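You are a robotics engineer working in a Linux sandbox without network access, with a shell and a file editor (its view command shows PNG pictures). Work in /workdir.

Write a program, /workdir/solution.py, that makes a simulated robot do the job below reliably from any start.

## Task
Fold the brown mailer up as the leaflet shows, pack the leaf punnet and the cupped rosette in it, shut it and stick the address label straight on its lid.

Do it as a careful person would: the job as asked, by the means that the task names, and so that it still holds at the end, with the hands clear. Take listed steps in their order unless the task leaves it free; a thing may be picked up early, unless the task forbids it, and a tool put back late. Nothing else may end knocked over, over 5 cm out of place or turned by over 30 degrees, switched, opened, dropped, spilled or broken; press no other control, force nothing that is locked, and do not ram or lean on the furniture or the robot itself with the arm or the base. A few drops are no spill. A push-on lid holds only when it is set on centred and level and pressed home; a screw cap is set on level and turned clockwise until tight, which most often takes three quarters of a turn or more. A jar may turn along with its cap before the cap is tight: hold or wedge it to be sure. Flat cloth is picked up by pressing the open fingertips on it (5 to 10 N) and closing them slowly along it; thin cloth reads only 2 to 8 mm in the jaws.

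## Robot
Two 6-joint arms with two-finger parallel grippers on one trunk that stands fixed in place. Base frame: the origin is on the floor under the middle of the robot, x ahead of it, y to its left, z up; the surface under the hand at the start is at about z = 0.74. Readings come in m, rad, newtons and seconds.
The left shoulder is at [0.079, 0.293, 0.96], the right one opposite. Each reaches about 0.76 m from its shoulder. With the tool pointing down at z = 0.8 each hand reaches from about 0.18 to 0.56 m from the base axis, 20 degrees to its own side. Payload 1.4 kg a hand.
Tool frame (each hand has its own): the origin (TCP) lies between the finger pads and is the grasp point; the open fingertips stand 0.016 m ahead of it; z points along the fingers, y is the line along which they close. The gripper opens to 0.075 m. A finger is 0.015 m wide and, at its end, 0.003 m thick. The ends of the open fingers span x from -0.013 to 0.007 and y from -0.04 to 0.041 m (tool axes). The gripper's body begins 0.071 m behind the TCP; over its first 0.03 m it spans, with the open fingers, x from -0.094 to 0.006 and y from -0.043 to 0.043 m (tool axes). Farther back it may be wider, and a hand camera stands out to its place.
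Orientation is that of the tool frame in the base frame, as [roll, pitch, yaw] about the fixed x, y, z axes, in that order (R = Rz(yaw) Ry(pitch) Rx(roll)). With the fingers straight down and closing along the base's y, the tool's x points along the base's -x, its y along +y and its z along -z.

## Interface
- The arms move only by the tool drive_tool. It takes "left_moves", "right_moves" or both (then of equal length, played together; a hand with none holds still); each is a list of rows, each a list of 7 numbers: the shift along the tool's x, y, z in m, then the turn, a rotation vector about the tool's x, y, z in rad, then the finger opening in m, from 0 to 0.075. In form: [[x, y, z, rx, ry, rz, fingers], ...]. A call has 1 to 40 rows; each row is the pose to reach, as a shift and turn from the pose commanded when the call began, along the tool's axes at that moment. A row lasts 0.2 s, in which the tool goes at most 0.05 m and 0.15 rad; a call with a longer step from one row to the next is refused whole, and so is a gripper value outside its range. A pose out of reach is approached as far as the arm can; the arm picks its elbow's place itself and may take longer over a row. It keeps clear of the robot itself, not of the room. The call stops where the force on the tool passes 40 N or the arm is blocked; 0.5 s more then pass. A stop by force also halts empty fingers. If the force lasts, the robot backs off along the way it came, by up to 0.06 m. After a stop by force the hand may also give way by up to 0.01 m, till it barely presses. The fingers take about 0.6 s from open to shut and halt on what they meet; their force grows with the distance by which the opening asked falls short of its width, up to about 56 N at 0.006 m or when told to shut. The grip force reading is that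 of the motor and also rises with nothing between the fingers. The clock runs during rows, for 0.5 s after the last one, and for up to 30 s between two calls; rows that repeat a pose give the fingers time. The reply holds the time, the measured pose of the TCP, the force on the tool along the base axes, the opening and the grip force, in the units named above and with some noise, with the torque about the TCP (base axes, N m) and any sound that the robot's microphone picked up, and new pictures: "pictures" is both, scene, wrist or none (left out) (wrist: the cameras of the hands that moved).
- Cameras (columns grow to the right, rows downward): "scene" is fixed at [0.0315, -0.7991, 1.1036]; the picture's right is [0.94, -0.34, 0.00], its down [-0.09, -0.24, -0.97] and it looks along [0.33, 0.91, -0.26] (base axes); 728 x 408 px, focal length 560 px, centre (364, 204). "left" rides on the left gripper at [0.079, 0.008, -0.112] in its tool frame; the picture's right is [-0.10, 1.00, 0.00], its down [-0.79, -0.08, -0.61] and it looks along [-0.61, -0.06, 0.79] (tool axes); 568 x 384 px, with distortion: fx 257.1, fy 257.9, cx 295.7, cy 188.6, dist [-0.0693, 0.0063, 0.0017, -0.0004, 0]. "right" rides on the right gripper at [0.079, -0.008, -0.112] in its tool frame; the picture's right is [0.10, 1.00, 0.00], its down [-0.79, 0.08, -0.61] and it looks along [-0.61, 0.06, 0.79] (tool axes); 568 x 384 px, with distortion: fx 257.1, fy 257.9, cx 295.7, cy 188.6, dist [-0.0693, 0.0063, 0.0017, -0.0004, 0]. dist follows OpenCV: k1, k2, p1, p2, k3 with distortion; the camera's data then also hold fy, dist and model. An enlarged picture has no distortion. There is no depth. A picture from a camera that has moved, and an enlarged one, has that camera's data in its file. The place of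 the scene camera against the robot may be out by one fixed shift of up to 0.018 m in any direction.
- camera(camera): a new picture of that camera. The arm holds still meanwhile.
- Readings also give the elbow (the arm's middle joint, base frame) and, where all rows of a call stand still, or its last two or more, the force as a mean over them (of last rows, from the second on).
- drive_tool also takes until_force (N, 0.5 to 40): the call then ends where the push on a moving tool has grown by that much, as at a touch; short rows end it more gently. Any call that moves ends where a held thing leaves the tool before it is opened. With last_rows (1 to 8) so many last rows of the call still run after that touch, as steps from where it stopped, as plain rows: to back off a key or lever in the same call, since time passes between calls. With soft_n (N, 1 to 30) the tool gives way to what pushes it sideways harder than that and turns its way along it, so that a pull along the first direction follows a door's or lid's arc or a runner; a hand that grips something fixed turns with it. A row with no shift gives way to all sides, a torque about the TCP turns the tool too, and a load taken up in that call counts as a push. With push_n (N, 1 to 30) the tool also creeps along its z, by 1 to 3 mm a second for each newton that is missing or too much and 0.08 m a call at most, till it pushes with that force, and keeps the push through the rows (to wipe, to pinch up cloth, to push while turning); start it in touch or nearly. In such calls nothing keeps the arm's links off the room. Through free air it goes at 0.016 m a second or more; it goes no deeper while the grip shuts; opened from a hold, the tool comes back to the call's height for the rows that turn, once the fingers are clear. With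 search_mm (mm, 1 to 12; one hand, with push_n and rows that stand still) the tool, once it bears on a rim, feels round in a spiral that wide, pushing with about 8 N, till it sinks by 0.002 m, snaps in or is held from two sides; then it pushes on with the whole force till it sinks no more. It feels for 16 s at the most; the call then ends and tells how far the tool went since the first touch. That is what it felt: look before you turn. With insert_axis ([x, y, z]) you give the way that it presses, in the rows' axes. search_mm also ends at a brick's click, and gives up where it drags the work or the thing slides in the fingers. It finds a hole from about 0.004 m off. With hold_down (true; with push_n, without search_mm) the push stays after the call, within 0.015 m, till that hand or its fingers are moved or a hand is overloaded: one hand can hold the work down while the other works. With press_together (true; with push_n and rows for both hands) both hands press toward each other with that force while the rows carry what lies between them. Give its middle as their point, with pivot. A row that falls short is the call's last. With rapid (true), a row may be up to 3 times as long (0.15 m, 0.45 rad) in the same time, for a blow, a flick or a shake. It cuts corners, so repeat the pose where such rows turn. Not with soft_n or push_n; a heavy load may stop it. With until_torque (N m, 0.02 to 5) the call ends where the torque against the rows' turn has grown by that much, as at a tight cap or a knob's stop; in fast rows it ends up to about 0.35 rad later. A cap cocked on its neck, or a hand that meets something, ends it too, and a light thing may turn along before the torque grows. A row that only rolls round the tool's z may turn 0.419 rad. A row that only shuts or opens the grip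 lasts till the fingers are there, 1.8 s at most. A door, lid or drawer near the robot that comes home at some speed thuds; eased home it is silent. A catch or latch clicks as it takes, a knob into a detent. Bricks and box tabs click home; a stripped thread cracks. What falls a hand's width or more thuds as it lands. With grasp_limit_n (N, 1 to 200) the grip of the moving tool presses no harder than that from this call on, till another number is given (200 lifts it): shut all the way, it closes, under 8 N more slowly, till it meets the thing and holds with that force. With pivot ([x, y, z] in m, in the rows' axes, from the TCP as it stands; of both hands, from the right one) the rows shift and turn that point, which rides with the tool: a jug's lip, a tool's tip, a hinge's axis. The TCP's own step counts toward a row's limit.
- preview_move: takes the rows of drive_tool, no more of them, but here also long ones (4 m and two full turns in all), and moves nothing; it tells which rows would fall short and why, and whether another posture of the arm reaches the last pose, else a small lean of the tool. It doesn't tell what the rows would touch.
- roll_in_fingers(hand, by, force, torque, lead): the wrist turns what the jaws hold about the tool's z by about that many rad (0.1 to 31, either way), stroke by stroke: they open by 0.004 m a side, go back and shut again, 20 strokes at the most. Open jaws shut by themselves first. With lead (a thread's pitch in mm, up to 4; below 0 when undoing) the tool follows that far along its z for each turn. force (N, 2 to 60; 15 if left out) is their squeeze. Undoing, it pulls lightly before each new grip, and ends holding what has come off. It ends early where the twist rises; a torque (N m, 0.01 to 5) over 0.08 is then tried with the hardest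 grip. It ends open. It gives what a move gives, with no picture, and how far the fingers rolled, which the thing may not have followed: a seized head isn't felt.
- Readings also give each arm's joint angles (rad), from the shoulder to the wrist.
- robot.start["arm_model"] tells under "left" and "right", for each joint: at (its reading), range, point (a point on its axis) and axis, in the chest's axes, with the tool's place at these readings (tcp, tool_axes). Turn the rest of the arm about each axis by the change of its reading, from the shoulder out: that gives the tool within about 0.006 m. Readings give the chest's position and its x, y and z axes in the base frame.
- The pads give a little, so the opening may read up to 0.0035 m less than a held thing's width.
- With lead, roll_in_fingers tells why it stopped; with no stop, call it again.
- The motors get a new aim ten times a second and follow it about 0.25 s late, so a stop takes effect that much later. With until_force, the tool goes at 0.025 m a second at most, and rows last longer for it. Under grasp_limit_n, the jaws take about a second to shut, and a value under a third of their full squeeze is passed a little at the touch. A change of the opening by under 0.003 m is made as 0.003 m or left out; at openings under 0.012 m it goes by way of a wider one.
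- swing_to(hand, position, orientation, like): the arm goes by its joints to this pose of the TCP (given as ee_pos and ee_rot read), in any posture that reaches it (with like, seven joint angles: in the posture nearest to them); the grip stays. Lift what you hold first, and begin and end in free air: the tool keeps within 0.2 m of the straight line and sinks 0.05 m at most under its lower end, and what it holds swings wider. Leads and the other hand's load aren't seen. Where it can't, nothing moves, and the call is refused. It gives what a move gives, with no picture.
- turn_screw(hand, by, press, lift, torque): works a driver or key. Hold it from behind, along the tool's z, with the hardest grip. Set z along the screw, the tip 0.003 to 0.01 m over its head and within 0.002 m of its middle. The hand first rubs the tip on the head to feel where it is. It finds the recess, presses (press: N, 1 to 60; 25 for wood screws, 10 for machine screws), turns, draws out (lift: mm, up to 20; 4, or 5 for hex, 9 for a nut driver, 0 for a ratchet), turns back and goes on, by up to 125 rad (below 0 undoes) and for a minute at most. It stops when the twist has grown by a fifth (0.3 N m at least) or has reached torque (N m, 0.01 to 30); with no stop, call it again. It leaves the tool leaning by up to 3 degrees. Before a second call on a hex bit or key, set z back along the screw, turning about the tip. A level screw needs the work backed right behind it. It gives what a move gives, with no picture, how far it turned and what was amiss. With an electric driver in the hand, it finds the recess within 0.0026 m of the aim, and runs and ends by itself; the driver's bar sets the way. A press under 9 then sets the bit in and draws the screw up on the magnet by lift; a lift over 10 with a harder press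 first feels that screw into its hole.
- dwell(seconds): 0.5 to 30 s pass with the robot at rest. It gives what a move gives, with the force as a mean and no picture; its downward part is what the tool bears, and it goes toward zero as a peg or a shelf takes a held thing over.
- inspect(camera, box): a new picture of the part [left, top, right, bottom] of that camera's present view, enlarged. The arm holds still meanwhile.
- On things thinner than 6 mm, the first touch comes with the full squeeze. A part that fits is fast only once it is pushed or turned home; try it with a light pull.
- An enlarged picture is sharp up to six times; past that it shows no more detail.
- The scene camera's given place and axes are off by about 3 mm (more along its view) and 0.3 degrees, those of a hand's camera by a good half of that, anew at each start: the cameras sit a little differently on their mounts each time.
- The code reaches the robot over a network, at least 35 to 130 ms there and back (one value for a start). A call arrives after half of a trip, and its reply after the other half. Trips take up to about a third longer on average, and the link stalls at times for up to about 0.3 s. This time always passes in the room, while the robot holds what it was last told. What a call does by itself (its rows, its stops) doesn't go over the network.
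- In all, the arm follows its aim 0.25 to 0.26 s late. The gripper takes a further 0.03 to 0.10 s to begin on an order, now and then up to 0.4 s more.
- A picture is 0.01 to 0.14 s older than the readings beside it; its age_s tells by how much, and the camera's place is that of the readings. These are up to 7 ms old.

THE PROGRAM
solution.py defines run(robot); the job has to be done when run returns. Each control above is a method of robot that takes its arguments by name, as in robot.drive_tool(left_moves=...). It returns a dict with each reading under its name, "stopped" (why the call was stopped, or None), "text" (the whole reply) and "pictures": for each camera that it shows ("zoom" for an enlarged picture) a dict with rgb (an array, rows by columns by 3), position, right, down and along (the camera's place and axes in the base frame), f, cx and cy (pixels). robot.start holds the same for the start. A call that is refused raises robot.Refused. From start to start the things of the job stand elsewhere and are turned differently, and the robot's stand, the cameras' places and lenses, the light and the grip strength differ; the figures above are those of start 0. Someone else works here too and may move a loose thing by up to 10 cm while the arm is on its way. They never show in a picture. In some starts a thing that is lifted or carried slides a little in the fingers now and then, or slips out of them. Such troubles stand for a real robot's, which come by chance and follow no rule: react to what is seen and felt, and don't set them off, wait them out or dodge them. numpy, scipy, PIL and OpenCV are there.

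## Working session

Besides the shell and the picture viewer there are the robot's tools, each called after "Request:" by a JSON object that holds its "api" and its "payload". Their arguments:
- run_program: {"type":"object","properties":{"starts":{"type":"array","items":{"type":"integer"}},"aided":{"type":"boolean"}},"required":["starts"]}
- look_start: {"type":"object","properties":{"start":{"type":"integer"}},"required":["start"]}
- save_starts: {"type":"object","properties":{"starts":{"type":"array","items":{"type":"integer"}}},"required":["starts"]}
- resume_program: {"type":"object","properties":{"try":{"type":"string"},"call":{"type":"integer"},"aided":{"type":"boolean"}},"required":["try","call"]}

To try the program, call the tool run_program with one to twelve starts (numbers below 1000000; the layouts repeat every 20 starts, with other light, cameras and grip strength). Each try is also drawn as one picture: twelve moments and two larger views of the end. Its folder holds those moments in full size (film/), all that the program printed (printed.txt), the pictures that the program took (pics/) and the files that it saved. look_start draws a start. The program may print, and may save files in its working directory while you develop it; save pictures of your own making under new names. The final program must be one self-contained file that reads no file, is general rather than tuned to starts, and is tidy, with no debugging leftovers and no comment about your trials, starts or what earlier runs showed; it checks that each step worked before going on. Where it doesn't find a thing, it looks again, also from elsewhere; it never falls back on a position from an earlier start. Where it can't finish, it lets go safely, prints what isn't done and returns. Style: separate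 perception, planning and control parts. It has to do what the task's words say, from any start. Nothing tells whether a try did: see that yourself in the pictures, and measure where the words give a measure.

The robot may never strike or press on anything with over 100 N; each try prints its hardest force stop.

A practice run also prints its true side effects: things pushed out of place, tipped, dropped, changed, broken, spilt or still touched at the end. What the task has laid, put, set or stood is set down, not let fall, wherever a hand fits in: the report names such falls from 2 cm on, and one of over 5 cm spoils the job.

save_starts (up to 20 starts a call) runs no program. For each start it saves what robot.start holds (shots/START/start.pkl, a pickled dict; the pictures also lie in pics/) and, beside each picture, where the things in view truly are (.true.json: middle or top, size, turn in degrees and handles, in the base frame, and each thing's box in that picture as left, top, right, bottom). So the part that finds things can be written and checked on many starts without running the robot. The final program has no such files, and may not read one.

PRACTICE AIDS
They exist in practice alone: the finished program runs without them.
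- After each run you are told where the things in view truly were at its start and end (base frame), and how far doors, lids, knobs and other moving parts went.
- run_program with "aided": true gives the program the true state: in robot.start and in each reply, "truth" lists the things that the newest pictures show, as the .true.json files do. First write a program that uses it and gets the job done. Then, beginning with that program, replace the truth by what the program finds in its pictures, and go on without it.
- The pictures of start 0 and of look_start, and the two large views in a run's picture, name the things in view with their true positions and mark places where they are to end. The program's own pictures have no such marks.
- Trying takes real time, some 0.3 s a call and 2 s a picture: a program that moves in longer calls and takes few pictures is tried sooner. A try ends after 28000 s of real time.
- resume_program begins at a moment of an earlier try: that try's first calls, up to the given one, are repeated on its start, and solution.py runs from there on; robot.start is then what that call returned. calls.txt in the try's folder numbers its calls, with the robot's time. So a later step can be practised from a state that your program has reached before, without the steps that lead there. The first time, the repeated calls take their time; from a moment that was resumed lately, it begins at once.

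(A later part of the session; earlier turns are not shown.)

```bash
cd /workdir && cat src/g_folds.py src/i_lid.py src/h_goods.py
```

```text
# ======================================================================
# Planning: the folds. Each is a list of keys for the hand on the given side of the mailer.
# ======================================================================

SETTING_TIME, EAR_LEAST = 12, 85
WALLS = ("back", "front")


class Spring:
    """How far to fold a crease so that it stays at some angle: it keeps a share of what is beyond its elastic range."""

    ELASTIC, FARTHEST = 9, 160

    def __init__(self):
        self.shares, self.folds = [0.67], {}

    def top_for(self, name, rest):
        top, rested = self.folds.get(name, (self.ELASTIC, 0))
        return min(top + (rest - rested) / np.median(self.shares), self.FARTHEST)

    def note(self, name, top, rest):
        if 0.5 < rest / (top - self.ELASTIC) < 0.85:
            self.folds[name] = top, rest
            self.shares.append(rest / (top - self.ELASTIC))


def grasp_ways(mailer, panel, into, spread):
    """Orientations with the pads on a panel's faces, pointing about along `into` in the flat blank's axes."""
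    tilt = rot_z(-yaw_of(mailer.pose)) @ mailer.poses()[panel][:3, :3]
    z = unit(into)
    ways = tilt @ rot_z(np.arange(-spread, spread + 1, 6) * DEG) @ np.column_stack([np.cross(Z, z), Z, z])
    return np.concatenate([ways, ways @ rot_z(np.pi)])


ASTRIDE = (rot_x(np.arange(-24, 49, 3) * DEG)[:, None] @ rot_y(np.array([-6, 0, 6]) * DEG)
           @ rot_z(np.pi / 2) @ DOWN).reshape(-1, 3, 3)


BOTH_TIPS = (rot_z(np.arange(0, 360, 15) * DEG)[:, None] @ rot_y(np.arange(-45, 46, 9) * DEG) @ DOWN).reshape(-1, 3, 3)


def edge_way(side, trace, lean, bow):
    """The pads stand along the heading `trace` and lean across it; given for the right hand."""
    R = rot_z(trace * DEG) @ rot_x(lean * DEG) @ DOWN @ rot_y(-bow * DEG)
    return np.diag([SIDE[side], 1, 1]) @ R @ np.diag([1, SIDE[side], 1])


def hold_down(mailer, panel, u, v, opening):
    """Press a panel on the table with both fingertips."""
    def key(w, push=0, **options):
        return Key(mailer, panel, (u, v, w), (0, 0, -push), opening, BOTH_TIPS, **options)

    return [key(55), key(1.5, rows=10, rigid=True), key(1.5, 24, rows=4, rigid=True), key(1.5, 24, rigid=True)]


def scoop_back(mailer, side):
    """Raise the back of the flat blank: a pad pushes on the edge of the wing, lifts it by friction and slips under."""
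    s = SIDE[side]
    inward = heading(252 * DEG) * [s, 1, 1]

    def key(angle, way, pinch, lift, deep, rows, above=0, stop=True, **options):
        return Key(mailer.folded(back=angle), side + " wing", [92 * s, 194.5, above - 1.2] + deep * inward,
                   pinch * inward + lift * Z, 75, edge_way(side, *way), (-5.2, -s * 37.5, 0), rows, stop, **options)

    first = (182, 10, 0)
    keys = [key(0, first, 0, 0, -8, 1, 25), key(0, first, 0, 0, -8, 4, 5, settle=True), key(0, first, 0, -2, -8, 4),
            key(0, first, 6, -1, 0, 6, stop=False), key(0, first, 6, -1, 0, 2), key(8, first, 6, 1, 0, 7),
            key(8, (180, 12, 30), 6, 1, 0, 8), key(8, (148, 22, 30), 5, 1, 0, 8), key(16, (148, 22, 30), 3.5, 1.5, 0, 4),
            key(30, (148, 22, 30), 3, 1.5, 3, 6), key(50, (155, 22, 30), 2, 1, 10, 7),
            key(70, (160, 22, 30), 0.5, 1.2, 20, 8, wait=SETTING_TIME), key(50, (155, 22, 30), 0, 0, 10, 6, stop=False),
            key(24, (150, 22, 30), 0, 0, 0, 6, stop=False)]
    away = key(24, (150, 22, 30), 0, 0, -10, 6, 35)
    away.point[0] += s * 70 * MM
    return keys + [away]


def rocked(mailer):
    """The blank with its raised back pressed flat, so that its front stands off the table."""
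    angle = min(mailer.angles["back"] - 3 * DEG, 28 * DEG)
    return Mailer(mailer.pose @ PANELS["back"].fold(-angle), mailer.angles | {"back": angle})


def rock(mailer, side):
    """Rock the blank: one fingertip presses just behind the back crease, and the base comes up against the other."""
    s, blank, behind = SIDE[side], rocked(mailer), 14
    angle = blank.angles["back"]
    ahead = np.sqrt(77.5 ** 2 - (behind * np.sin(angle)) ** 2) - behind * np.cos(angle)
    way = edge_way(side, 180, np.arctan2(ahead * np.sin(angle), behind + ahead * np.cos(angle)) / DEG, 42)

    def key(w, push=0, **options):
        return Key(blank, "back", (45 * s, 49 + behind, w), (0, 0, -push), 75, way, (4, -s * 38.7, 0), **options)

    return [key(47), key(1.5, rows=10), key(1.5, 24, rows=4), key(1.5, 24)]


def sweep_front(mailer, side):
    """Fold the front wall of the rocked blank by its edge."""
    s, blank, start = SIDE[side], rocked(mailer), mailer.angles["front"] / DEG

    def key(angle, pinch, lift, opening, rows, point=(45, -112.9, -1.5), way=(180, -12, 20), up=22, **options):
        return Key(blank.folded(front=angle), "front", np.multiply(point, (s, 1, 1)), (0, pinch, lift), opening,
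                   edge_way(side, *way), (0, s * opening / 2, -up), rows, **options)

    top = partial(key, 100, 0, 3.5, 24, way=(180, -5, 25), up=18)
    return [key(start, 0, 0, 50, 1, (45, -140, 23)), key(start, 0, 0, 50, 5, (45, -124, -8), settle=True),
            key(start, 3, 1, 50, 5), key(start, 3, 2, 50, 2, stop=True), key(max(start, 30), 2.5, 3.5, 50, 6, stop=True),
            key(70, 0, 3.5, 36, 6), top(5), top(1, stop=True), key(70, 0, 1, 36, 5), key(30, 0, 0, 50, 6),
            key(30, 0, 0, 50, 6, (55, -165, 19))]


def push_back(mailer, side, top):
    """Fold the raised back wall to `top` and hold it there.

    At first the fingers' straight edge pushes on the lid's corner, as the wing would give way; then their tips move
    down to the wall itself.
    """
    s, start, lid = SIDE[side], mailer.degrees("back"), mailer.degrees("lid")
    ways = [rot_x(-lean * DEG) @ rot_y(s * bow * DEG) @ rot_z(np.pi / 2 + s * skew * DEG) @ DOWN
            for lean in range(-10, 31, 5) for bow in range(20, 41, 5) for skew in range(-20, 21, 10)]

    def corner(angle, u, v, deep, push=0, **options):
        bent = mailer.folded(back=angle, lid=max(lid, 9 * (push > 0)))
        return Key(bent, "lid", (s * u, v, 0), (-0.4 * s * push, -0.4 * push, push), 0, ways, (5, 0, -deep), **options)

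    def behind(angle, u, v, w, push=0, **options):
        return Key(mailer.folded(back=angle), "back", (s * u, v, w), (0, 0, push), **options)

    if start < 70:
        deep = min(20, 2.3 * start)
        keys = [corner(start, 95, 220, -25), corner(start, 92, 214, deep, settle=True), corner(start, 79, 207, deep, stop=True),
                *(corner(angle, 79, 203, 26, 1.5, rows=5, stop=True) for angle in (35, 50, 65, 80) if start + 8 < angle <= top)]
    else:
        keys = [behind(start, 130, 166, -30), behind(start, 80, 166, -14)]
    if top < 90:
        keys[-1].wait = SETTING_TIME
        return keys + [corner(28, 82, 207, 20), corner(28, 95, 220, 20), corner(28, 100, 220, -30)]
    stages = [(95, 76, 170, -4, 1.5), (112, 66, 135, -4, 2), (130, 55, 102, -3, 3)]
    return [*keys, *(behind(*stage, stop=True) for stage in stages), behind(top, 55, 98, -3, 4),
            behind(top, 55, 98, -3, 4, rows=2, wait=SETTING_TIME), *(behind(*stage[:4], stage[4] / 2) for stage in stages[::-1]),
            behind(84, 95, 160, -22), behind(84, 150, 160, -28)]


def take_front(mailer, side):
    """Pinch the front wall, which stands it upright."""
    s, angle = SIDE[side], min(mailer.angles["front"], np.pi / 2)
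    v = -49 - (64 * np.cos(angle) + 33 / np.tan(angle)) / 2
    ways = grasp_ways(mailer.folded(front=90), "front", Y, 48)
    ways = ways[ways[:, 0, 2] * s < -0.45]
    taken = Mailer(mailer.pose @ shift([0, (v + 49) * MM, 0]), mailer.angles).folded(front=90)
    u, opening = (38, 36) if mailer.angles[side + " outer"] > 1 else (48, 56)
    return [Key(mailer, "base", (s * (u + 20), v, 83), opening=opening, ways=ways),
            Key(mailer, "base", (s * u, v, 33), opening=opening, ways=ways, rigid=True, rows=8),
            Key(taken, "base", (s * u, -49, 33), ways=ways, rigid=True, rows=8, later_push=HOLD_FORCE)]


def fold_ear(mailer, side, wall, top):
    """Push an ear far round with one finger while the other backs its wall, so that it springs back square."""
    name, s, t = f"{side} {wall} ear", SIDE[side], 1 if wall == "back" else -1
    start = mailer.angles[name] / DEG
    ways = np.array([rot_z(s * t * skew * DEG) @ rot_y(s * by * DEG) @ rot_z((1 - s * t) * np.pi / 2) @ DOWN
                     for skew in range(-6, 31, 6) for by in range(6, 55, 3)])

    def key(angle, radius, height, opening, w=-2, push=0, **options):
        return Key(mailer.folded(**{name: angle}), name, (s * (80 + radius), t * (49 + height), w), (0, 0, push),
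                   opening, ways, (0, -s * opening / 2, 0), **options)

    sweep = [key(*stage, push=2) for stage in ((0, 30, 14, 38), (28, 30, 19, 38), (50, 30, 24, 38), (75, 30, 27, 35),
                                               (100, 28, 29, 33)) if stage[0] > start - 1]
    gap = 2 + 24 * np.sin(top * DEG)
    return [key(start, 62, 50, 38, -14), key(start, 32, 14, 38, -12, settle=True), *sweep,
            key(125, 26, 29, 26, push=2, rows=3, stop=True), key(top, 24, 28, gap, push=2, rows=5),
            key(top, 24, 28, gap, push=2, rows=2, wait=SETTING_TIME), key(125, 26, 27, 26, push=1, rows=5),
            key(100, 28, 25, 34, -3), key(90, 30, 25, 38, -14), key(90, 30, 55, 38, -45)]


def side_key(mailer, side, angles, radius, v, w, push=0, drag=0, opening=0, **options):
    """A fingertip lies behind the inner wall; of open jaws it is the inner one."""
    s = SIDE[side]
    if opening:
        options |= {"ways": ASTRIDE, "tool": (0, s * opening / 2, 0)}
    folded = mailer.folded(**dict(zip(side_parts(side), angles)))
    return Key(folded, side + " inner", (s * (153.1 + radius), v, w), (s * drag, 0, push), opening, **options)


def stand_outer(mailer, side):
    """For a flap that is curled already: the lower finger stands its outer wall up before the upper one folds the rest."""
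    s, start = SIDE[side], max(mailer.degrees(side + " outer"), 30)

    def key(angles, tilt, opening, push=0, down=0, w=-2, **options):
        folded = mailer.folded(**dict(zip(side_parts(side), angles)))
        return Key(folded, side + " outer", (s * 131, -8, w), (-s * down, 0, push), opening, rot_y(s * tilt * DEG) @ ASTRIDE,
                   (0, -s * opening / 2, 0), **options)

    outside = key((start, 0, 0), 52, 54)
    outside.point += outside.mailer.poses()[side + " outer"][:3, :3].T @ mailer.pose[:3, :3] @ [s * 0.06, 0, 0.01]
    outside.mailer = mailer.folded(**{side + " outer": start})
    return [outside, key((start, 55, 55), 52, 54, w=-6, rows=8), key((max(start, 72), 50, 45), 50, 54, 3, rows=4),
            key((91, 45, 35), 45, 54, 4, rows=5, stop=True), key((91, 55, 40), 22, 50, 4, 1.5, rows=5),
            key((91, 65, 55), 0, 45, 3, 2, rows=5, stop=True)]


def roll_side(mailer, side):
    """Sweep the raised side flap up, roll it in over the ears and bring the jaws round it; or go on from where it is."""
    key, start = partial(side_key, mailer, side), [mailer.degrees(name) for name in side_parts(side)]
    closing = [key((91, 72, 55), 45, -6, -3, 2, 1, 60, stop=True), key((90, 75, 80), 45, -5, -3, 2, 0.5, 36, rows=5, stop=True),
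               key((90, 85, 88), 44, -5, -1.5, opening=18, rows=5, stop=True, later_push=20)]
    if sum(start) > 235:
        return [key(start, -20, -5, -14, opening=36), key(start, 40, -5, -14, opening=36), closing[-1]]
    if sum(start[1:]) > 25:
        return [*stand_outer(mailer, side), key((91, 72, 55), 45, -6, -3, 1, 2.5, 46, rows=4, stop=True), *closing[1:]]
    return [key((8, 0, 0), 78, -34, -11), key((8, 0, 0), 50, -34, -9, stop=True),
            key((35, 0, 0), 47, -20, -10, 1.5), key((60, 0, 0), 42, -12, -4, 1.5), key((91, 0, 0), 38, -8, -3, 2, stop=True),
            key((91, 20, 0), 38, -8, -3, 3, opening=1), key((91, 30, 0), 39, -8, -3, 3, opening=66, rows=12, stop=True),
            key((91, 55, 10), 42, -8, -3, 3, 1, 66), key((91, 70, 25), 45, -8, -3, 3, 1, 66, stop=True), *closing]


def ear_works(mailer, side):
    """The strokes for those ears of a side that are not in yet."""
    return [fold_ear(mailer, side, wall, 148) for wall in WALLS if mailer.degrees(f"{side} {wall} ear") < EAR_LEAST]


def roll_works(mailer, side):
    ears = [f"{side} {wall} ear" for wall in WALLS]
    return [roll_side(mailer.folded(**{ear: max(mailer.degrees(ear), 90) for ear in ears}), side)]


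def press_ridge(mailer, side, force):
    """Leave the side wall and press its ridge home."""
    s = SIDE[side]

    def key(v, w, opening, push=0, **options):
        return Key(mailer, "base", (s * 80, v, w), (0, 0, -push), opening, ASTRIDE, **options)

    return [key(-5, 20, 30), key(-12, 80, 30, rows=6), key(-12, 80, 0, rows=4), key(-10, 65, 0, rows=4),
            key(-10, 65, 0, force, rows=4), key(-10, 65, 0, force, rows=3, stop=True), key(-10, 66, 0, rows=2),
            key(-25, 100, 0)]


# ======================================================================
# Planning: the lid
# ======================================================================

LID_TILT = 60


def overhang(mailer, side):
    """By how many degrees the open lid leans too far forward for the side flap to rise past its wing."""
    corner = apply(inv(mailer.pose) @ mailer.poses()[side + " wing"], np.array([SIDE[side] * 126, 156, 0]) * MM)
    return (0.048 - corner[1]) / 0.044 / DEG


def push_lid_back(mailer, side):
    """Push the open lid back by its inner face, so that it does not overhang the box."""
    start = mailer.degrees("lid")
    end = start - 12 - 1.5 * max(overhang(mailer, side), 0)

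    def key(angle, v, w, push=0, **options):
        return Key(mailer.folded(lid=angle), "lid", (35 * SIDE[side], v, w), (0, 0, -push), **options)

    return [key(start, 200, 35), key(start, 192, 6), key(end, 192, 2, 2.5, rows=8), key(end, 192, 2, 2.5, rows=2, wait=4),
            key(end + 12, 192, 8, rows=4), key(end + 12, 200, 35)]


def lid_works(mailer, side):
    return [push_lid_back(mailer, side)]


def take_lid(mailer, side):
    """Pinch the upper corner of the lid, to steady it for the far wing, and then tilt it for the other hand."""
    s, start = SIDE[side], mailer.angles["lid"] / DEG

    def key(angle, u=48, v=197, down=0, opening=0, **options):
        folded = mailer.folded(lid=angle)
        ways = grasp_ways(folded, "lid", (-s * 0.56, -0.83, 0), 18)
        return Key(folded, "lid", (s * u, v, 0), -down * folded.poses()["lid"][2, :3], opening,
                   ways[s * ways[:, 0, 0] > 0], **({"rigid": True} | options))

    return [key(start, 90, 266, opening=34, rigid=False), key(start, opening=34, rows=8, settle=True),
            key(start, rows=4), key(start, down=9, rows=4, stop=True), key((start + LID_TILT) / 2), key(LID_TILT)]


def fold_wing(mailer, side, top):
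    """Push a wing far round with one finger, the other backing the lid."""
    name, s = side + " wing", SIDE[side]
    start = mailer.angles[name] / DEG
    ways = np.array([rot_z(s * skew * DEG) @ rot_y(s * by * DEG) @ rot_z((1 - s) * np.pi / 2) @ DOWN
                     for skew in range(-6, 31, 6) for by in range(40, 71, 5)])

    def key(angle, radius, height, opening, w=-2, push=0, **options):
        return Key(mailer.folded(**{name: angle}), name, (s * (72.2 + radius), 111.6 + height, w), (0, 0, push),
                   opening, ways, (0, -s * opening / 2, 0), **options)

    sweep = [key(22, 44, 43, 46, push=3.5, rows=5), key(44, 45, 44, 46, push=3, rows=5, stop=True),
             key(64, 45, 46, 46, push=2.5, rows=4, stop=True), key(84, 41, 50, 44, push=2.5, rows=4), key(102, 35, 54, 39, push=2)]
    sweep = [step for step in sweep if step.mailer.angles[name] > start * DEG]
    gap = 2 + 28 * np.sin(top * DEG)
    return [key(start, 75, 55, 46, -16), key(start, 43, 42, 46, -12, settle=True), *sweep,
            key(125, 30, 55, 29, push=2, rows=3, stop=True), key(top, 28, 55, gap, push=2, rows=5),
            key(top, 28, 55, gap, push=2, rows=2, wait=SETTING_TIME), key(125, 30, 55, 29, push=1, rows=5),
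            key(100, 32, 55, 38, -3), key(90, 34, 55, 42, -14), key(90, 34, 65, 42, -65)]


def jaws_along_v(side, tilt):
    """Orientations whose jaws close in the mailer's v-w plane, the far finger higher by the tilt."""
    return rot_x(tilt) @ rot_y(SIDE[side] * np.arange(20, 39, 6) * DEG) @ rot_z((1 + SIDE[side]) * np.pi / 2) @ DOWN


def lower_lid(mailer, side):
    """Take the tilted lid over and push it on till its flap lies on the front wall."""
    s, start, flat = SIDE[side], mailer.angles["lid"] / DEG, jaws_along_v(side, 0)

    def key(angle, u, v, w, down=0, **options):
        folded = mailer.folded(lid=angle)
        return Key(folded, "lid", (s * u, v, w), -down * folded.poses()["lid"][2, :3], **options)

    return [key(start, 35, 180, -40), key(start, 22, 173, -9, settle=True), key(start + 2, 20, 173, -1.5, 2, rows=3, stop=True),
            key(74, 20, 173, -1.5, 3, stop=True),
            key(87, 20, 173, -1.5, 4, ways=flat), key(87, 20, 173, -1.5, 4, ways=flat, rows=2, wait=4)]


def astride_tuck(mailer, side, lid, tuck, down=0, push=0, over_lid=0, over_tuck=0, **options):
    """One finger lies on or over the lid, and the other on or over its flap."""
    s, folded = SIDE[side], mailer.folded(lid=lid, tuck=tuck)
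    poses = folded.placed(np.eye(4)).poses()
    points = {"lid": np.array([20 * s, 173, -1.5 - over_lid]), "tuck": np.array([20 * s, 245 if push else 241, -1.5 - over_tuck])}
    across = apply(poses["lid"], points["lid"] * MM) - apply(poses["tuck"], points["tuck"] * MM)
    opening = np.linalg.norm(across) / MM
    panel, finger = ("tuck", s) if push else ("lid", -s)
    return Key(folded, panel, points[panel], push * (Z - 0.3 * Y) - down * poses[panel][2, :3], opening,
               jaws_along_v(side, np.arctan2(across[2], across[1])), (0, finger * opening / 2, 0), **options)


def bend_tuck(mailer, side):
    """With one finger holding the lid down, the other bends the flap down round the front wall."""
    key = partial(astride_tuck, mailer, side)
    raised = key(87, 0, 4, over_tuck=12, rows=10, stop=True)
    shut = Key(raised.mailer, "lid", raised.point / MM, raised.push, 1, jaws_along_v(side, -12 * DEG), rows=4)
    return [shut, raised, key(87, 0, 20, rows=4, stop=True), key(87, 12, 26, rows=4), key(87, 34, 24, rows=6, stop=True),
            key(87, 10, 3, over_tuck=8, rows=6), key(65, 15, over_lid=10, over_tuck=5), key(50, 15, over_lid=25, over_tuck=15)]


def back_box(mailer, side):
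    """Set a finger behind the back wall, in line with the other hand's."""
    u = -20 * SIDE[side]
    return [Key(mailer, "back", (u, 135, -35)), Key(mailer, "back", (u, 101, -12), settle=True),
            Key(mailer, "back", (u, 101, -4), rows=3, stop=True)]


def tuck_in(mailer, side):
    """Push the end of the bent flap toward the lid's hinge, and dip into the box before it like a shoehorn."""
    s, start = SIDE[side], (mailer.degrees("lid"), mailer.degrees("tuck"))

    def key(lid, tuck, tilt, push=0, dip=0, clear=0, **options):
        folded = mailer.folded(lid=lid, tuck=tuck)
        force = push * rot_x(-dip * DEG)[:, 1] @ folded.placed(np.eye(4)).poses()["tuck"][:3, :3]
        return Key(folded, "tuck", (20 * s, 265, -1.5), force, 0, jaws_along_v(side, tilt * DEG),
                   (0, -s * (4.5 + clear), -14), **options)

    sweep = [key(60, 32, -8, 6, 20, rows=5, stop=True), key(55, 55, -6, 6.5, 17, rows=5, insist=True),
             key(46, 80, 0, 3.5, 14, rows=5, stop=True), key(39, 102, 10, 2.6, 12, rows=5, stop=True)]
    return [key(*start, -8, clear=30), key(*start, -8, clear=6, settle=True), key(*start, -8, 1.5, 20, rows=3),
            *(step for step in sweep if step.mailer.degrees("tuck") > start[1] + 5),
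            key(36, 121, 16, 2.1, 10, rows=6, insist=True), key(53, 122, 18)]


def press_lid(mailer, side, force):
    """Press the lid down, at first only till its flap is well inside the box."""
    start = mailer.degrees("lid")

    def key(lid, w, push=0, **options):
        folded = mailer.folded(lid=lid, tuck=max(170 - lid, 90))
        down = -push * folded.poses()["lid"][2, :3]
        return Key(folded, "lid", (32 * SIDE[side], 182, w), (down + push * Z) / 2, **options)

    half = [key(64, -1.5, 3.5, rows=7, stop=True)] * int(start < 64)
    return [key(start, -28), key(start, -6), *half, key(max(start, 80), -1.5, 4, rows=6), key(90, -1.5, force / 2, rows=4, stop=True),
            key(90, -1.5, force, rows=4, wait=SETTING_TIME), key(90, -2, rows=4), key(90, -40)]


# ======================================================================
# Planning: the goods
# ======================================================================

class Good:
    """A thing to pack. It stands on the origin of its frame, and the jaws take it across its y axis (mm, N, degrees).

    It is set down with a slight tilt, which keeps the thick part of the outer finger off the side wall.
    """

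    def __init__(self, size, symmetry, squeeze, place, tilt, grip, lean):
        self.size, self.squeeze = np.array(size) * MM, squeeze
        low_edge = self.size[1] / 2 * abs(np.sin(tilt * DEG))
        self.place = pose(rot_y(tilt * DEG) @ rot_z(np.pi / 2), [place * MM, 0, CARD / 2 + low_edge])
        self.grip = tip_pose(rot_y(-lean * DEG) @ DOWN, np.array(grip) * MM)
        self.turns = pose(rot_z(np.arange(symmetry) * 2 * np.pi / symmetry), np.zeros(3))


POISES = tip_pose(rot_y(np.array([5, -5, -15, -25]) * DEG) @ DOWN, 0.05 * Z)
GOODS = {"rosette": Good((48, 48, 23), 24, 3, -36, 12, (0, 0, 8), 34),
         "punnet": Good((85, 52, 17), 2, 4, 27, -10, (-2, 0, 5), 30)}


def choose_poise(good, place, judge):
    """The good's frame, turned as suits the hand, and a pose just above it that is as upright as the arm allows."""
    frames = place @ good.turns
    cost = np.array([judge.cost(frames @ poise, OPEN, {}) + 3 * k for k, poise in enumerate(POISES)]) + judge.cost(frames @ good.grip, OPEN, {})
    k, turn = np.unravel_index(cost.argmin(), cost.shape)
    return frames[turn], frames[turn] @ POISES[k]


def set_in(mailer, good, packed=()):
    """The way of a good down into the box, to the right of those at the `packed` poses, and back out of the flap's way."""
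    u = max([good.place[0, 3], *(min(T[0, 3] + 0.06, 0.04) for T in packed)])
    T = shift((u - good.place[0, 3]) * X) @ good.place @ good.grip
    return [Key(mailer, "base", apply(T, TIP) / MM + (0, v, w), opening=good.size[1] / MM, ways=T[:3, :3])
            for v, w in ((-45, 90), (0, 78), (0, 8), (7, 5), (7, -1))]
```

```bash
cd /workdir && cat src/b_box.py src/b_scene.py src/e_stroke.py
```

```text
# ======================================================================
# The mailer: panels on creases. Its frame has u to the right, v toward the lid and w up.
# ======================================================================

BACKING = 0.03
RIDGE, WALL_WIDTH = 0.08, 0.0098


class Panel:
    """A panel of the blank: its outline when flat, and the crease on which it folds up (given in mm)."""

    def __init__(self, parent, crease, outward, outline):
        self.parent = parent
        self.outward = np.array([*outward, 0.0])
        self.axis = np.cross(self.outward, Z)
        self.crease = self.outward * crease * MM
        self.outline = np.c_[np.array(outline) * MM, np.zeros(len(outline))]
        self.slab, self.thick_slab = Slab(self.outline, CARD), Slab(self.outline, CARD + BACKING)

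    def fold(self, angle):
        R = from_rotvec(self.axis * angle)
        return pose(R, self.crease - R @ self.crease)


def mirrored(half):
    return [*half, *((-u, v) for u, v in half[::-1])]


PANELS = {
    "base": Panel(None, 0, (0, 1), mirrored([(83.3, -49), (83.3, 49)])),
    "front": Panel("base", 49, (0, -1), mirrored([(80, -49), (80, -112.9), (11.5, -112.9), (8, -104)])),
    "back": Panel("base", 49, (0, 1), mirrored([(80, 49), (80, 112.9), (72.3, 112.9), (72.3, 111.6)])),
    "lid": Panel("back", 111.6, (0, 1), mirrored([(72.2, 111.6), (72.2, 206.4)])),
    "tuck": Panel("lid", 206.4, (0, 1), mirrored([(67.6, 206.4), (67.6, 245), (66.2, 251), (61.4, 258.6),
                                                  (54, 263.7), (48, 265)]))}
SIDE = {"left": -1, "right": 1}
for side_name, side_sign in SIDE.items():
    for part, holder, place, corners in (
            ("outer", "base", 83.3, [(83.3, -50.6), (147.6, -50.6), (147.6, 50.6), (83.3, 50.6)]),
            ("top", side_name + " outer", 146.3, [(146.3, -46.5), (153.1, -46.5), (153.1, 46.5), (146.3, 46.5)]),
            ("inner", side_name + " top", 153.1, [(153.1, -46.5), (214.6, -43.7), (214.6, 43.7), (153.1, 46.5)]),
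            ("front ear", "front", 80, [(80, -53.3), (80, -110.2), (100.3, -109.3), (125.1, -94.6), (125.1, -56.9),
                                        (121.3, -53.3)]),
            ("back ear", "back", 80, [(80, 53.3), (121.3, 53.3), (125.1, 56.9), (125.1, 94.6), (100.3, 109.3),
                                      (80, 110.2)]),
            ("wing", "lid", 72.2, [(72.2, 116.4), (81, 117.1), (90.6, 120.7), (106, 131.8), (126.3, 155.8),
                                   (126.3, 182.1), (72.2, 201.4)])):
        PANELS[f"{side_name} {part}"] = Panel(holder, place, (side_sign, 0), [(side_sign * u, v) for u, v in corners])
CREASES = list(PANELS)[1:]


def family(name):
    """A panel and all that hang on it."""
    return [name, *(member for child, panel in PANELS.items() if panel.parent == name for member in family(child))]


def side_parts(side):
    return family(side + " outer")


class Mailer:
    """Where the mailer is, and how far each crease is folded."""

    def __init__(self, T, angles=None):
        self.pose = T
        self.angles = {name: 0.0 for name in PANELS} | (angles or {})

    def folded(self, **degrees):
        return Mailer(self.pose, self.angles | {name: angle * DEG for name, angle in degrees.items()})

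    def placed(self, T):
        return Mailer(T, self.angles)

    def site(self):
        """Its pose without any tilt."""
        return level_pose(*self.pose[:2, 3], TABLE_TOP + CARD / 2, yaw_of(self.pose))

    def degrees(self, name):
        return self.angles[name] / DEG

    def toward(self, other, t):
        angles = {name: a + t * (other.angles[name] - a) for name, a in self.angles.items()}
        return Mailer(blend(self.pose, other.pose, t, np.zeros(3)), angles)

    def poses(self):
        """For each panel, what takes its points from the flat blank to the base frame."""
        poses = {None: self.pose}
        for name, panel in PANELS.items():
            poses[name] = poses[panel.parent] @ panel.fold(self.angles[name])
        return poses

    def boxes(self):
        poses = self.poses()
        return {name: (poses[name], panel.slab) for name, panel in PANELS.items()}


# ======================================================================
# The things round the mailer
# ======================================================================

BOARD_TOP, FEEDER_TOP, LEAFLET_LEAN = 0.752, 0.815, 30 * DEG
LABEL_SIZE = np.array([62, 72]) * MM
SHAPES = {
    "leaflet": (pose(rot_x(-LEAFLET_LEAN), np.zeros(3)) @ shift([0, 0.05, 0.16]), cuboid(0.44, 0.1, 0.32)),
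    "feeder": (shift([0, 0.047, -0.038]), cuboid(0.12, 0.118, 0.075)),
    "label": (np.eye(4), cuboid(*LABEL_SIZE, 0.002)),
    "board": (shift([0, 0, -0.006]), cuboid(0.13, 0.22, 0.012)),
    "punnet": (shift([0, 0, 0.0085]), cuboid(0.085, 0.052, 0.017)),
    "rosette": (shift([0, 0, 0.0115]), cuboid(0.048, 0.048, 0.023))}
EVERYTHING = [*SHAPES, "far side"]
UNEXPLORED = {"table top": (shift([0.5, 0, TABLE_TOP]), cuboid(2, 2, 0.17)),
              "far side": (level_pose(0.53, 0, TABLE_TOP, -np.pi / 2) @ SHAPES["leaflet"][0], cuboid(2, 0.1, 0.32))}


class Scene:
    """Where the mailer and the other things are, as far as is known; what is packed has its pose in the mailer's frame."""

    def __init__(self):
        self.mailer = Mailer(level_pose(0.32, 0, TABLE_TOP + CARD / 2, -np.pi / 2))
        self.places, self.packed = {}, {}
        self.unexplored = set(UNEXPLORED)

    def things(self, without=()):
        """The obstacles besides the mailer, and where there may be some that have not been seen yet."""
        places = ({"feeder": self.places["label"]} if "label" in self.places else {}) | self.places
        found = {name: (T @ SHAPES[name][0], SHAPES[name][1]) for name, T in places.items()}
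        found |= {name: UNEXPLORED[name] for name in self.unexplored}
        return {name: block for name, block in found.items() if name not in without}

    def in_box(self, T):
        return (np.abs((inv(self.mailer.pose) @ T)[:2, 3]) < [0.06, 0.035]).all()

    def level_at(self, T):
        """The height of what lies under a pose: the mailer's floor, the board or the table."""
        if self.in_box(T):
            return TABLE_TOP + CARD
        on_board = "board" not in self.places or (np.abs((inv(self.places["board"]) @ T)[:2, 3]) < [0.07, 0.115]).all()
        return BOARD_TOP if on_board else TABLE_TOP


# ======================================================================
# Planning: strokes of a hand on the mailer
# ======================================================================

def orientation_grid(leans=90, rolls=24, widest=66 * DEG):
    """Evenly spread orientations of a tool that points more or less down."""
    k = np.arange(leans)
    by, toward = np.arccos(1 - (1 - np.cos(widest)) * k / (leans - 1)), k * np.pi * (3 - np.sqrt(5))
    leaned = rot_z(toward) @ rot_y(by) @ rot_z(-toward)
    return (leaned[:, None] @ rot_z(np.arange(rolls) * 2 * np.pi / rolls) @ DOWN).reshape(-1, 3, 3)


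ANY_WAY = orientation_grid()
NO_ARM = np.array([[0, 0, 0, 0.001]])
TABLE = (shift([0.5, 0.0, TABLE_TOP - 0.1]), cuboid(2.0, 2.0, 0.2))


def shortage(have, want, scale):
    return (np.maximum(want - have, 0) / scale) ** 2


class Key:
    """A moment of a stroke: a point of the tool lies at a point of a panel and pushes.

    Lengths are in mm and forces in N, along the axes of the flat blank; `ways` are the tool's allowed orientations
    in the level frame of the mailer, and `later_push` is a downward push that is to follow at this pose.
    """

    def __init__(self, mailer, panel, point, push=(0, 0, 0), opening=0, ways=ANY_WAY, tool=(0, 0, 0), rows=1,
                 stop=False, rigid=False, wait=0, settle=False, insist=False, later_push=0):
        self.mailer, self.panel, self.rows, self.rigid = mailer, panel, rows, rigid
        self.stop, self.wait, self.settle, self.insist = stop or settle or insist or wait > 0, wait, settle, insist
        self.point, self.push = np.array(point) * MM, np.array(push, float)
        self.opening, self.tool = opening * MM, TIP + np.array(tool) * MM
        self.ways = rot_z(yaw_of(mailer.pose)) @ np.reshape(ways, (-1, 3, 3))
        self.reached, self.later_cost, self.later_push = False, 0, later_push

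    def place(self):
        return apply(self.mailer.poses()[self.panel], self.point)

    def force(self):
        return self.mailer.poses()[self.panel][:3, :3] @ self.push

    def span(self):
        """The opening with which the hand is rated: what is held between the jaws is not in their way."""
        return max(self.opening, 0.022 * self.rigid)

    def poses(self):
        return tip_pose(self.ways, self.place(), self.tool)

    def strain(self):
        return self.force() - self.later_push * Z

    def cost(self, judge):
        return np.zeros(1) if self.reached else judge.cost(self.poses(), self.span(), self.slabs(), self.strain()) + self.later_cost

    def slabs(self):
        """The panels as obstacles. Those being touched are thickened on their far side, so nothing goes through."""
        slabs = self.mailer.boxes()
        if self.opening == 0 and abs(self.point[2]) > CARD / 3:
            for name in family(self.panel):
                if name == self.panel or abs(self.mailer.angles[name]) < 20 * DEG and self.panel != "base":
                    slabs[name] = slabs[name][0] @ shift(-np.sign(self.point[2]) * BACKING / 2 * Z), PANELS[name].thick_slab
        return slabs

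    def toward(self, other, t):
        """The moment a fraction t of the way to the other key."""
        between = copy.copy(other)
        between.mailer = self.mailer.toward(other.mailer, t)
        point = self.point if self.panel == other.panel else apply(inv(self.mailer.poses()[other.panel]), self.place())
        push = self.force() @ self.mailer.poses()[other.panel][:3, :3]
        between.point, between.push = point + t * (other.point - point), push + t * (other.push - push)
        between.opening = self.opening + t * (other.opening - self.opening)
        between.tool = self.tool + t * (other.tool - self.tool)
        between.stop = other.stop and t == 1
        return between


class Judge:
    """Rates poses of one hand: 0 is comfortable and clear of everything, a few is tight, 100 or more will not do."""

    def __init__(self, arm, things, other_arm):
        self.arm, self.other_arm = arm, other_arm
        self.things = Blocks(TRUNK | things)

    def parts(self, poses, opening, slabs, push=(0, 0, 0)):
        """The costs of each pose by cause; `slabs` are the panels, which only the fingertips may come near.

        The command for a push lies well beyond the pose, and has to keep off the robot's plinth too.
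        """
        q = inverse(self.arm.hand, poses)
        readings = q - self.arm.calibration.values[:6]
        margin = joint_margin(readings)
        costs = {"joints": shortage(margin, 0.3, 0.12) + 100 * (margin < 0.06),
                 "stretch": shortage(q[:, 2] - FOREARM_BEND, 1.1, 0.25)}
        live = np.flatnonzero(margin >= 0.06)
        if len(live) == 0:
            return costs
        balls = arm_balls(self.arm.hand, q[live], opening)
        tips = apply(poses[live], TIP + np.outer([-0.5, 0.5], Y) * opening)
        from_tips = np.linalg.norm(balls[:, :, None, :3] - tips[:, None], axis=3).min(2)
        padded = balls + np.clip(0.16 * from_tips - 5 * MM, -5 * MM, 8 * MM)[..., None] * [0, 0, 0, 1]
        panels = Blocks({"table": TABLE} | slabs)
        found = dict(zip(panels.names, shortage(panels.gaps(padded[:, :-5]), 0, 3 * MM)))
        gaps = self.things.gaps(balls[:, :-5])
        found |= zip(self.things.names, shortage(gaps, 15 * MM, 6 * MM) + 100 * (gaps < 2 * MM))
        gap = gap_between(balls, self.other_arm)
        found["other arm"] = shortage(gap, 35 * MM, 10 * MM) + 100 * (gap < 10 * MM)
        if np.linalg.norm(push) > 5:
            commanded = arm_balls(self.arm.hand, readings[live] + self.arm.lead(q[live], push), opening)
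            gap = Blocks({"plinth": PLINTH}).gaps(commanded[:, :-5])[0]
            found["command"] = shortage(gap, 8 * MM, 5 * MM) + 100 * (gap < -12 * MM)
        for name, cost in found.items():
            costs[name] = np.zeros(len(poses))
            costs[name][live] = cost
        return costs

    def cost(self, poses, opening, slabs, push=(0, 0, 0)):
        return sum(self.parts(poses, opening, slabs, push).values()) + 0.5 * (1 + poses[:, 2, 2])


class Stroke:
    """The rows of a stroke through its keys, with the tool turned the best way at each."""

    def __init__(self, judge, keys, step=0.008):
        self.hand = judge.arm.hand
        chosen, self.cost = self._best_ways(judge, keys)
        self.corners = list(zip(chosen, keys))
        self.rows = self.corners[:1]
        for A, B, a, b in zip(chosen, chosen[1:], keys, keys[1:]):
            way = 2 * np.linalg.norm(a.toward(b, 0.5).place() - a.place())
            turn = np.abs(inverse(self.hand, A) - inverse(self.hand, B)).max()
            count = max(b.rows, int(max(way / step, turn / 0.09) + 0.5))
            for t in np.arange(1, count + 1) / count:
                key = a.toward(b, t)
                self.rows.append((tip_pose(blend(A, B, t)[:3, :3], key.place(), key.tool), key))
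        self.cost += 100 * (judge.arm.margin(np.array([T for T, _ in self.rows])).min() < 0.01)

    def _best_ways(self, judge, keys, kept=250):
        layers, total, before, best = [], None, None, None
        for key in keys:
            poses, cost = key.poses(), key.cost(judge)
            best = best if key.rigid and layers else np.argsort(cost)[:kept]
            q, cost, parents = inverse(self.hand, poses[best]), cost[best], None
            if total is not None:
                moves = total + 2 * ((q[:, None] - before) ** 2).sum(2) + 1e4 * key.rigid * (1 - np.eye(len(q), len(before)))
                parents, cost = moves.argmin(1), cost + moves.min(1)
            layers.append((poses[best], parents))
            total, before = cost, q
        at, chosen = total.argmin(), []
        for poses, parents in layers[::-1]:
            chosen.insert(0, poses[at])
            at = None if parents is None else parents[at]
        return chosen, total.min()

    def samples(self, count):
        return [self.rows[int(k)] for k in np.linspace(0, len(self.rows) - 1, count)]

    def swept(self):
        """Balls that fill the room which the arm and the moving panels need."""
        arm = np.vstack([arm_balls(self.hand, inverse(self.hand, T), key.opening) for T, key in self.corners + self.samples(10)])
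        arm = arm[np.unique(np.round(arm / 0.014), axis=0, return_index=True)[1]]
        points = np.array([borders(key.mailer)[0, ::6] for _, key in self.samples(16)])
        moving = points[np.linalg.norm(points - points[0], axis=2) > 0.03]
        return np.vstack([arm, np.pad(moving, ((0, 0), (0, 1)), constant_values=-0.014)])

    def parts(self):
        """The rows from one stop to the next."""
        ends = [k + 1 for k, (_, key) in enumerate(self.rows[:-1]) if k and key.stop]
        return [self.rows[a:b] for a, b in zip([0] + ends, ends + [None])]


def swept(strokes):
    return np.vstack([NO_ARM, *(stroke.swept() for stroke in strokes)])


# ======================================================================
# Planning: where the mailer should lie for the next strokes, and how to drag it there
# ======================================================================

SITES = level_pose(*grid(np.arange(0.29, 0.445, 0.0125), np.arange(-0.2, 0.201, 0.02), TABLE_TOP + CARD / 2,
                         np.arange(-115, -64, 5) * DEG))
DRAG_FORCE, HOLD_FORCE = 13, 20
UPRIGHT = orientation_grid(14, 12, 36 * DEG)


def crowding(mailer, moves, things, every=7):
    """The cost of the mailer's nearness to the things, after each of the moves. Brushing the leaflet does no harm."""
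    gaps = things.gaps(moved_balls(moves, np.pad(borders(mailer)[0, ::every], ((0, 0), (0, 1)))))
    return sum(shortage(gap, 10 * MM, 12 * MM) if name == "leaflet" else shortage(gap, 14 * MM, 5 * MM) + 40 * (gap < MM)
               for name, gap in zip(things.names, gaps))


def total_cost(strokes, things):
    """The cost of strokes, and of the room that the mailer takes up meanwhile."""
    crowded = max(crowding(key.mailer, np.eye(4)[None], things, 2)[0] for stroke in strokes for _, key in stroke.corners)
    return sum(stroke.cost for stroke in strokes) + crowded


def rough_cost(strokes, moves, judges, every):
    """The cost of strokes after each of the moves, were the tool's turn against the mailer left as it is."""
    total = 0
    for stroke in strokes:
        judge = judges[stroke.hand]
        costs = [judge.cost(moves @ T, key.span(), {}, key.strain()) + crowding(key.mailer, moves, judge.things) / 3
                 for T, key in stroke.corners[::-every]]
        total += 2 * np.mean(costs, axis=0) + 0.5 * np.max(costs, axis=0)
    return total


def apart(sites, site):
    """How unlike some sites are to another: 1 for a shift of 25 mm, or a turn of 8 degrees."""
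    return np.hypot(np.linalg.norm(sites[:, :2, 3] - site[:2, 3], axis=1) / 0.025, wrap(yaw_of(sites) - yaw_of(site)) / (8 * DEG))


def way_to(mailer, site, things):
    """The sites by which the mailer gets to the given one, round a corner if need be, and the cost of that way."""
    here = mailer.site()
    start, end = (np.array([*T[:3, 3], yaw_of(T)]) for T in (here, site))
    xs, ys, _, yaws = np.linspace(start, end, 3).T
    corners = np.column_stack(grid(xs, [*ys, ys.min() - 0.04, ys.max() + 0.04], end[2], yaws))
    stages = np.concatenate([np.linspace(start, corners, 7), np.linspace(corners, end, 7)[1:]])
    crowded = crowding(mailer, level_pose(*stages.reshape(-1, 4).T) @ inv(here), things, 3).reshape(len(stages), -1)
    corners = level_pose(*corners.T)
    longer = apart(corners, here) + apart(corners, site) - apart(site[None], here)
    cost = 2 * np.maximum(crowded.max(0) - max(crowded[0, 0], crowded[-1, 0], 2), 0) + 0.5 * longer
    best = cost.argmin()
    return [corners[best], site][int(longer[best] < 0.01):], cost[best]


def choose_site(mailer, plan, usual, judges):
    """The site at which the strokes that `plan` makes for a mailer are easiest, and what they cost there."""
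    here, things = mailer.site(), judges["left"].things
    toll = 0.15 * apart(SITES, here) + (apart(SITES, usual) / 5) ** 2
    among, best, found = np.arange(len(SITES)), usual, {}
    for _ in range(3):
        strokes = plan(mailer.placed(best), without=EVERYTHING)
        for every, kept in ((4, 160), (1, 60)):
            guess = toll[among] + rough_cost(strokes, SITES[among] @ inv(best), judges, every)
            among = among[np.argsort(guess)[:kept]]
        for _ in range(4):
            if len(among):
                k, site = among[0], SITES[among[0]]
                toll[k] += way_to(mailer, site, things)[1]
                found[k] = total_cost(plan(mailer.placed(site)), things)
                among = among[apart(SITES[among], site) > 1]
        k = min(found, key=lambda k: found[k] + toll[k])
        best, among = SITES[k], np.setdiff1d(np.flatnonzero(apart(SITES, SITES[k]) < 3.5), list(found))
    return best, found[k]


def drag_holds(mailer, goal, judges):
    """For each hand, a pose in the mailer's frame at which its fingertip can press and take the blank to the goal."""
    stages = [mailer.toward(mailer.placed(goal), t) for t in (0, 0.5, 1)]
    options = {}
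    for hand in HANDS:
        spots = ([(45, 0)] + [(115, 0), (180, 0)] * int(mailer.degrees(hand + " outer") < 4)
                 + [(45, 80), (45, 160)] * int(mailer.degrees("back") < 4))
        holds = np.concatenate([tip_pose(UPRIGHT, np.array([SIDE[hand] * u, v, 1.5]) * MM) for u, v in spots])
        cost = sum(judges[hand].cost(stage.pose @ holds, 0, stage.boxes(), -DRAG_FORCE * Z)
                   + shortage(apply(stage.pose @ holds, TIP)[:, 0], 0.28, 0.01) for stage in stages)
        best = np.argsort(cost.reshape(len(spots), -1))[:, :3] + len(UPRIGHT) * np.arange(len(spots))[:, None]
        options[hand] = [(holds[k], cost[k], [arm_balls(hand, inverse(hand, stage.pose @ holds[k]), 0) for stage in stages])
                         for k in best.ravel()]

    def pair_cost(pair):
        (A, cost_a, balls_a), (B, cost_b, balls_b) = pair
        gap = min(map(gap_between, balls_a, balls_b))
        return cost_a + cost_b + shortage(gap, 0.04, 0.004) + shortage(np.linalg.norm(A[:3, 3] - B[:3, 3]), 0.22, 0.05)

    pair = min(itertools.product(*options.values()), key=pair_cost)
    if pair_cost(pair) > 100:
        raise Trouble("the hands cannot both reach the blank to drag it")
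    return {hand: option[0] for hand, option in zip(HANDS, pair)}
```

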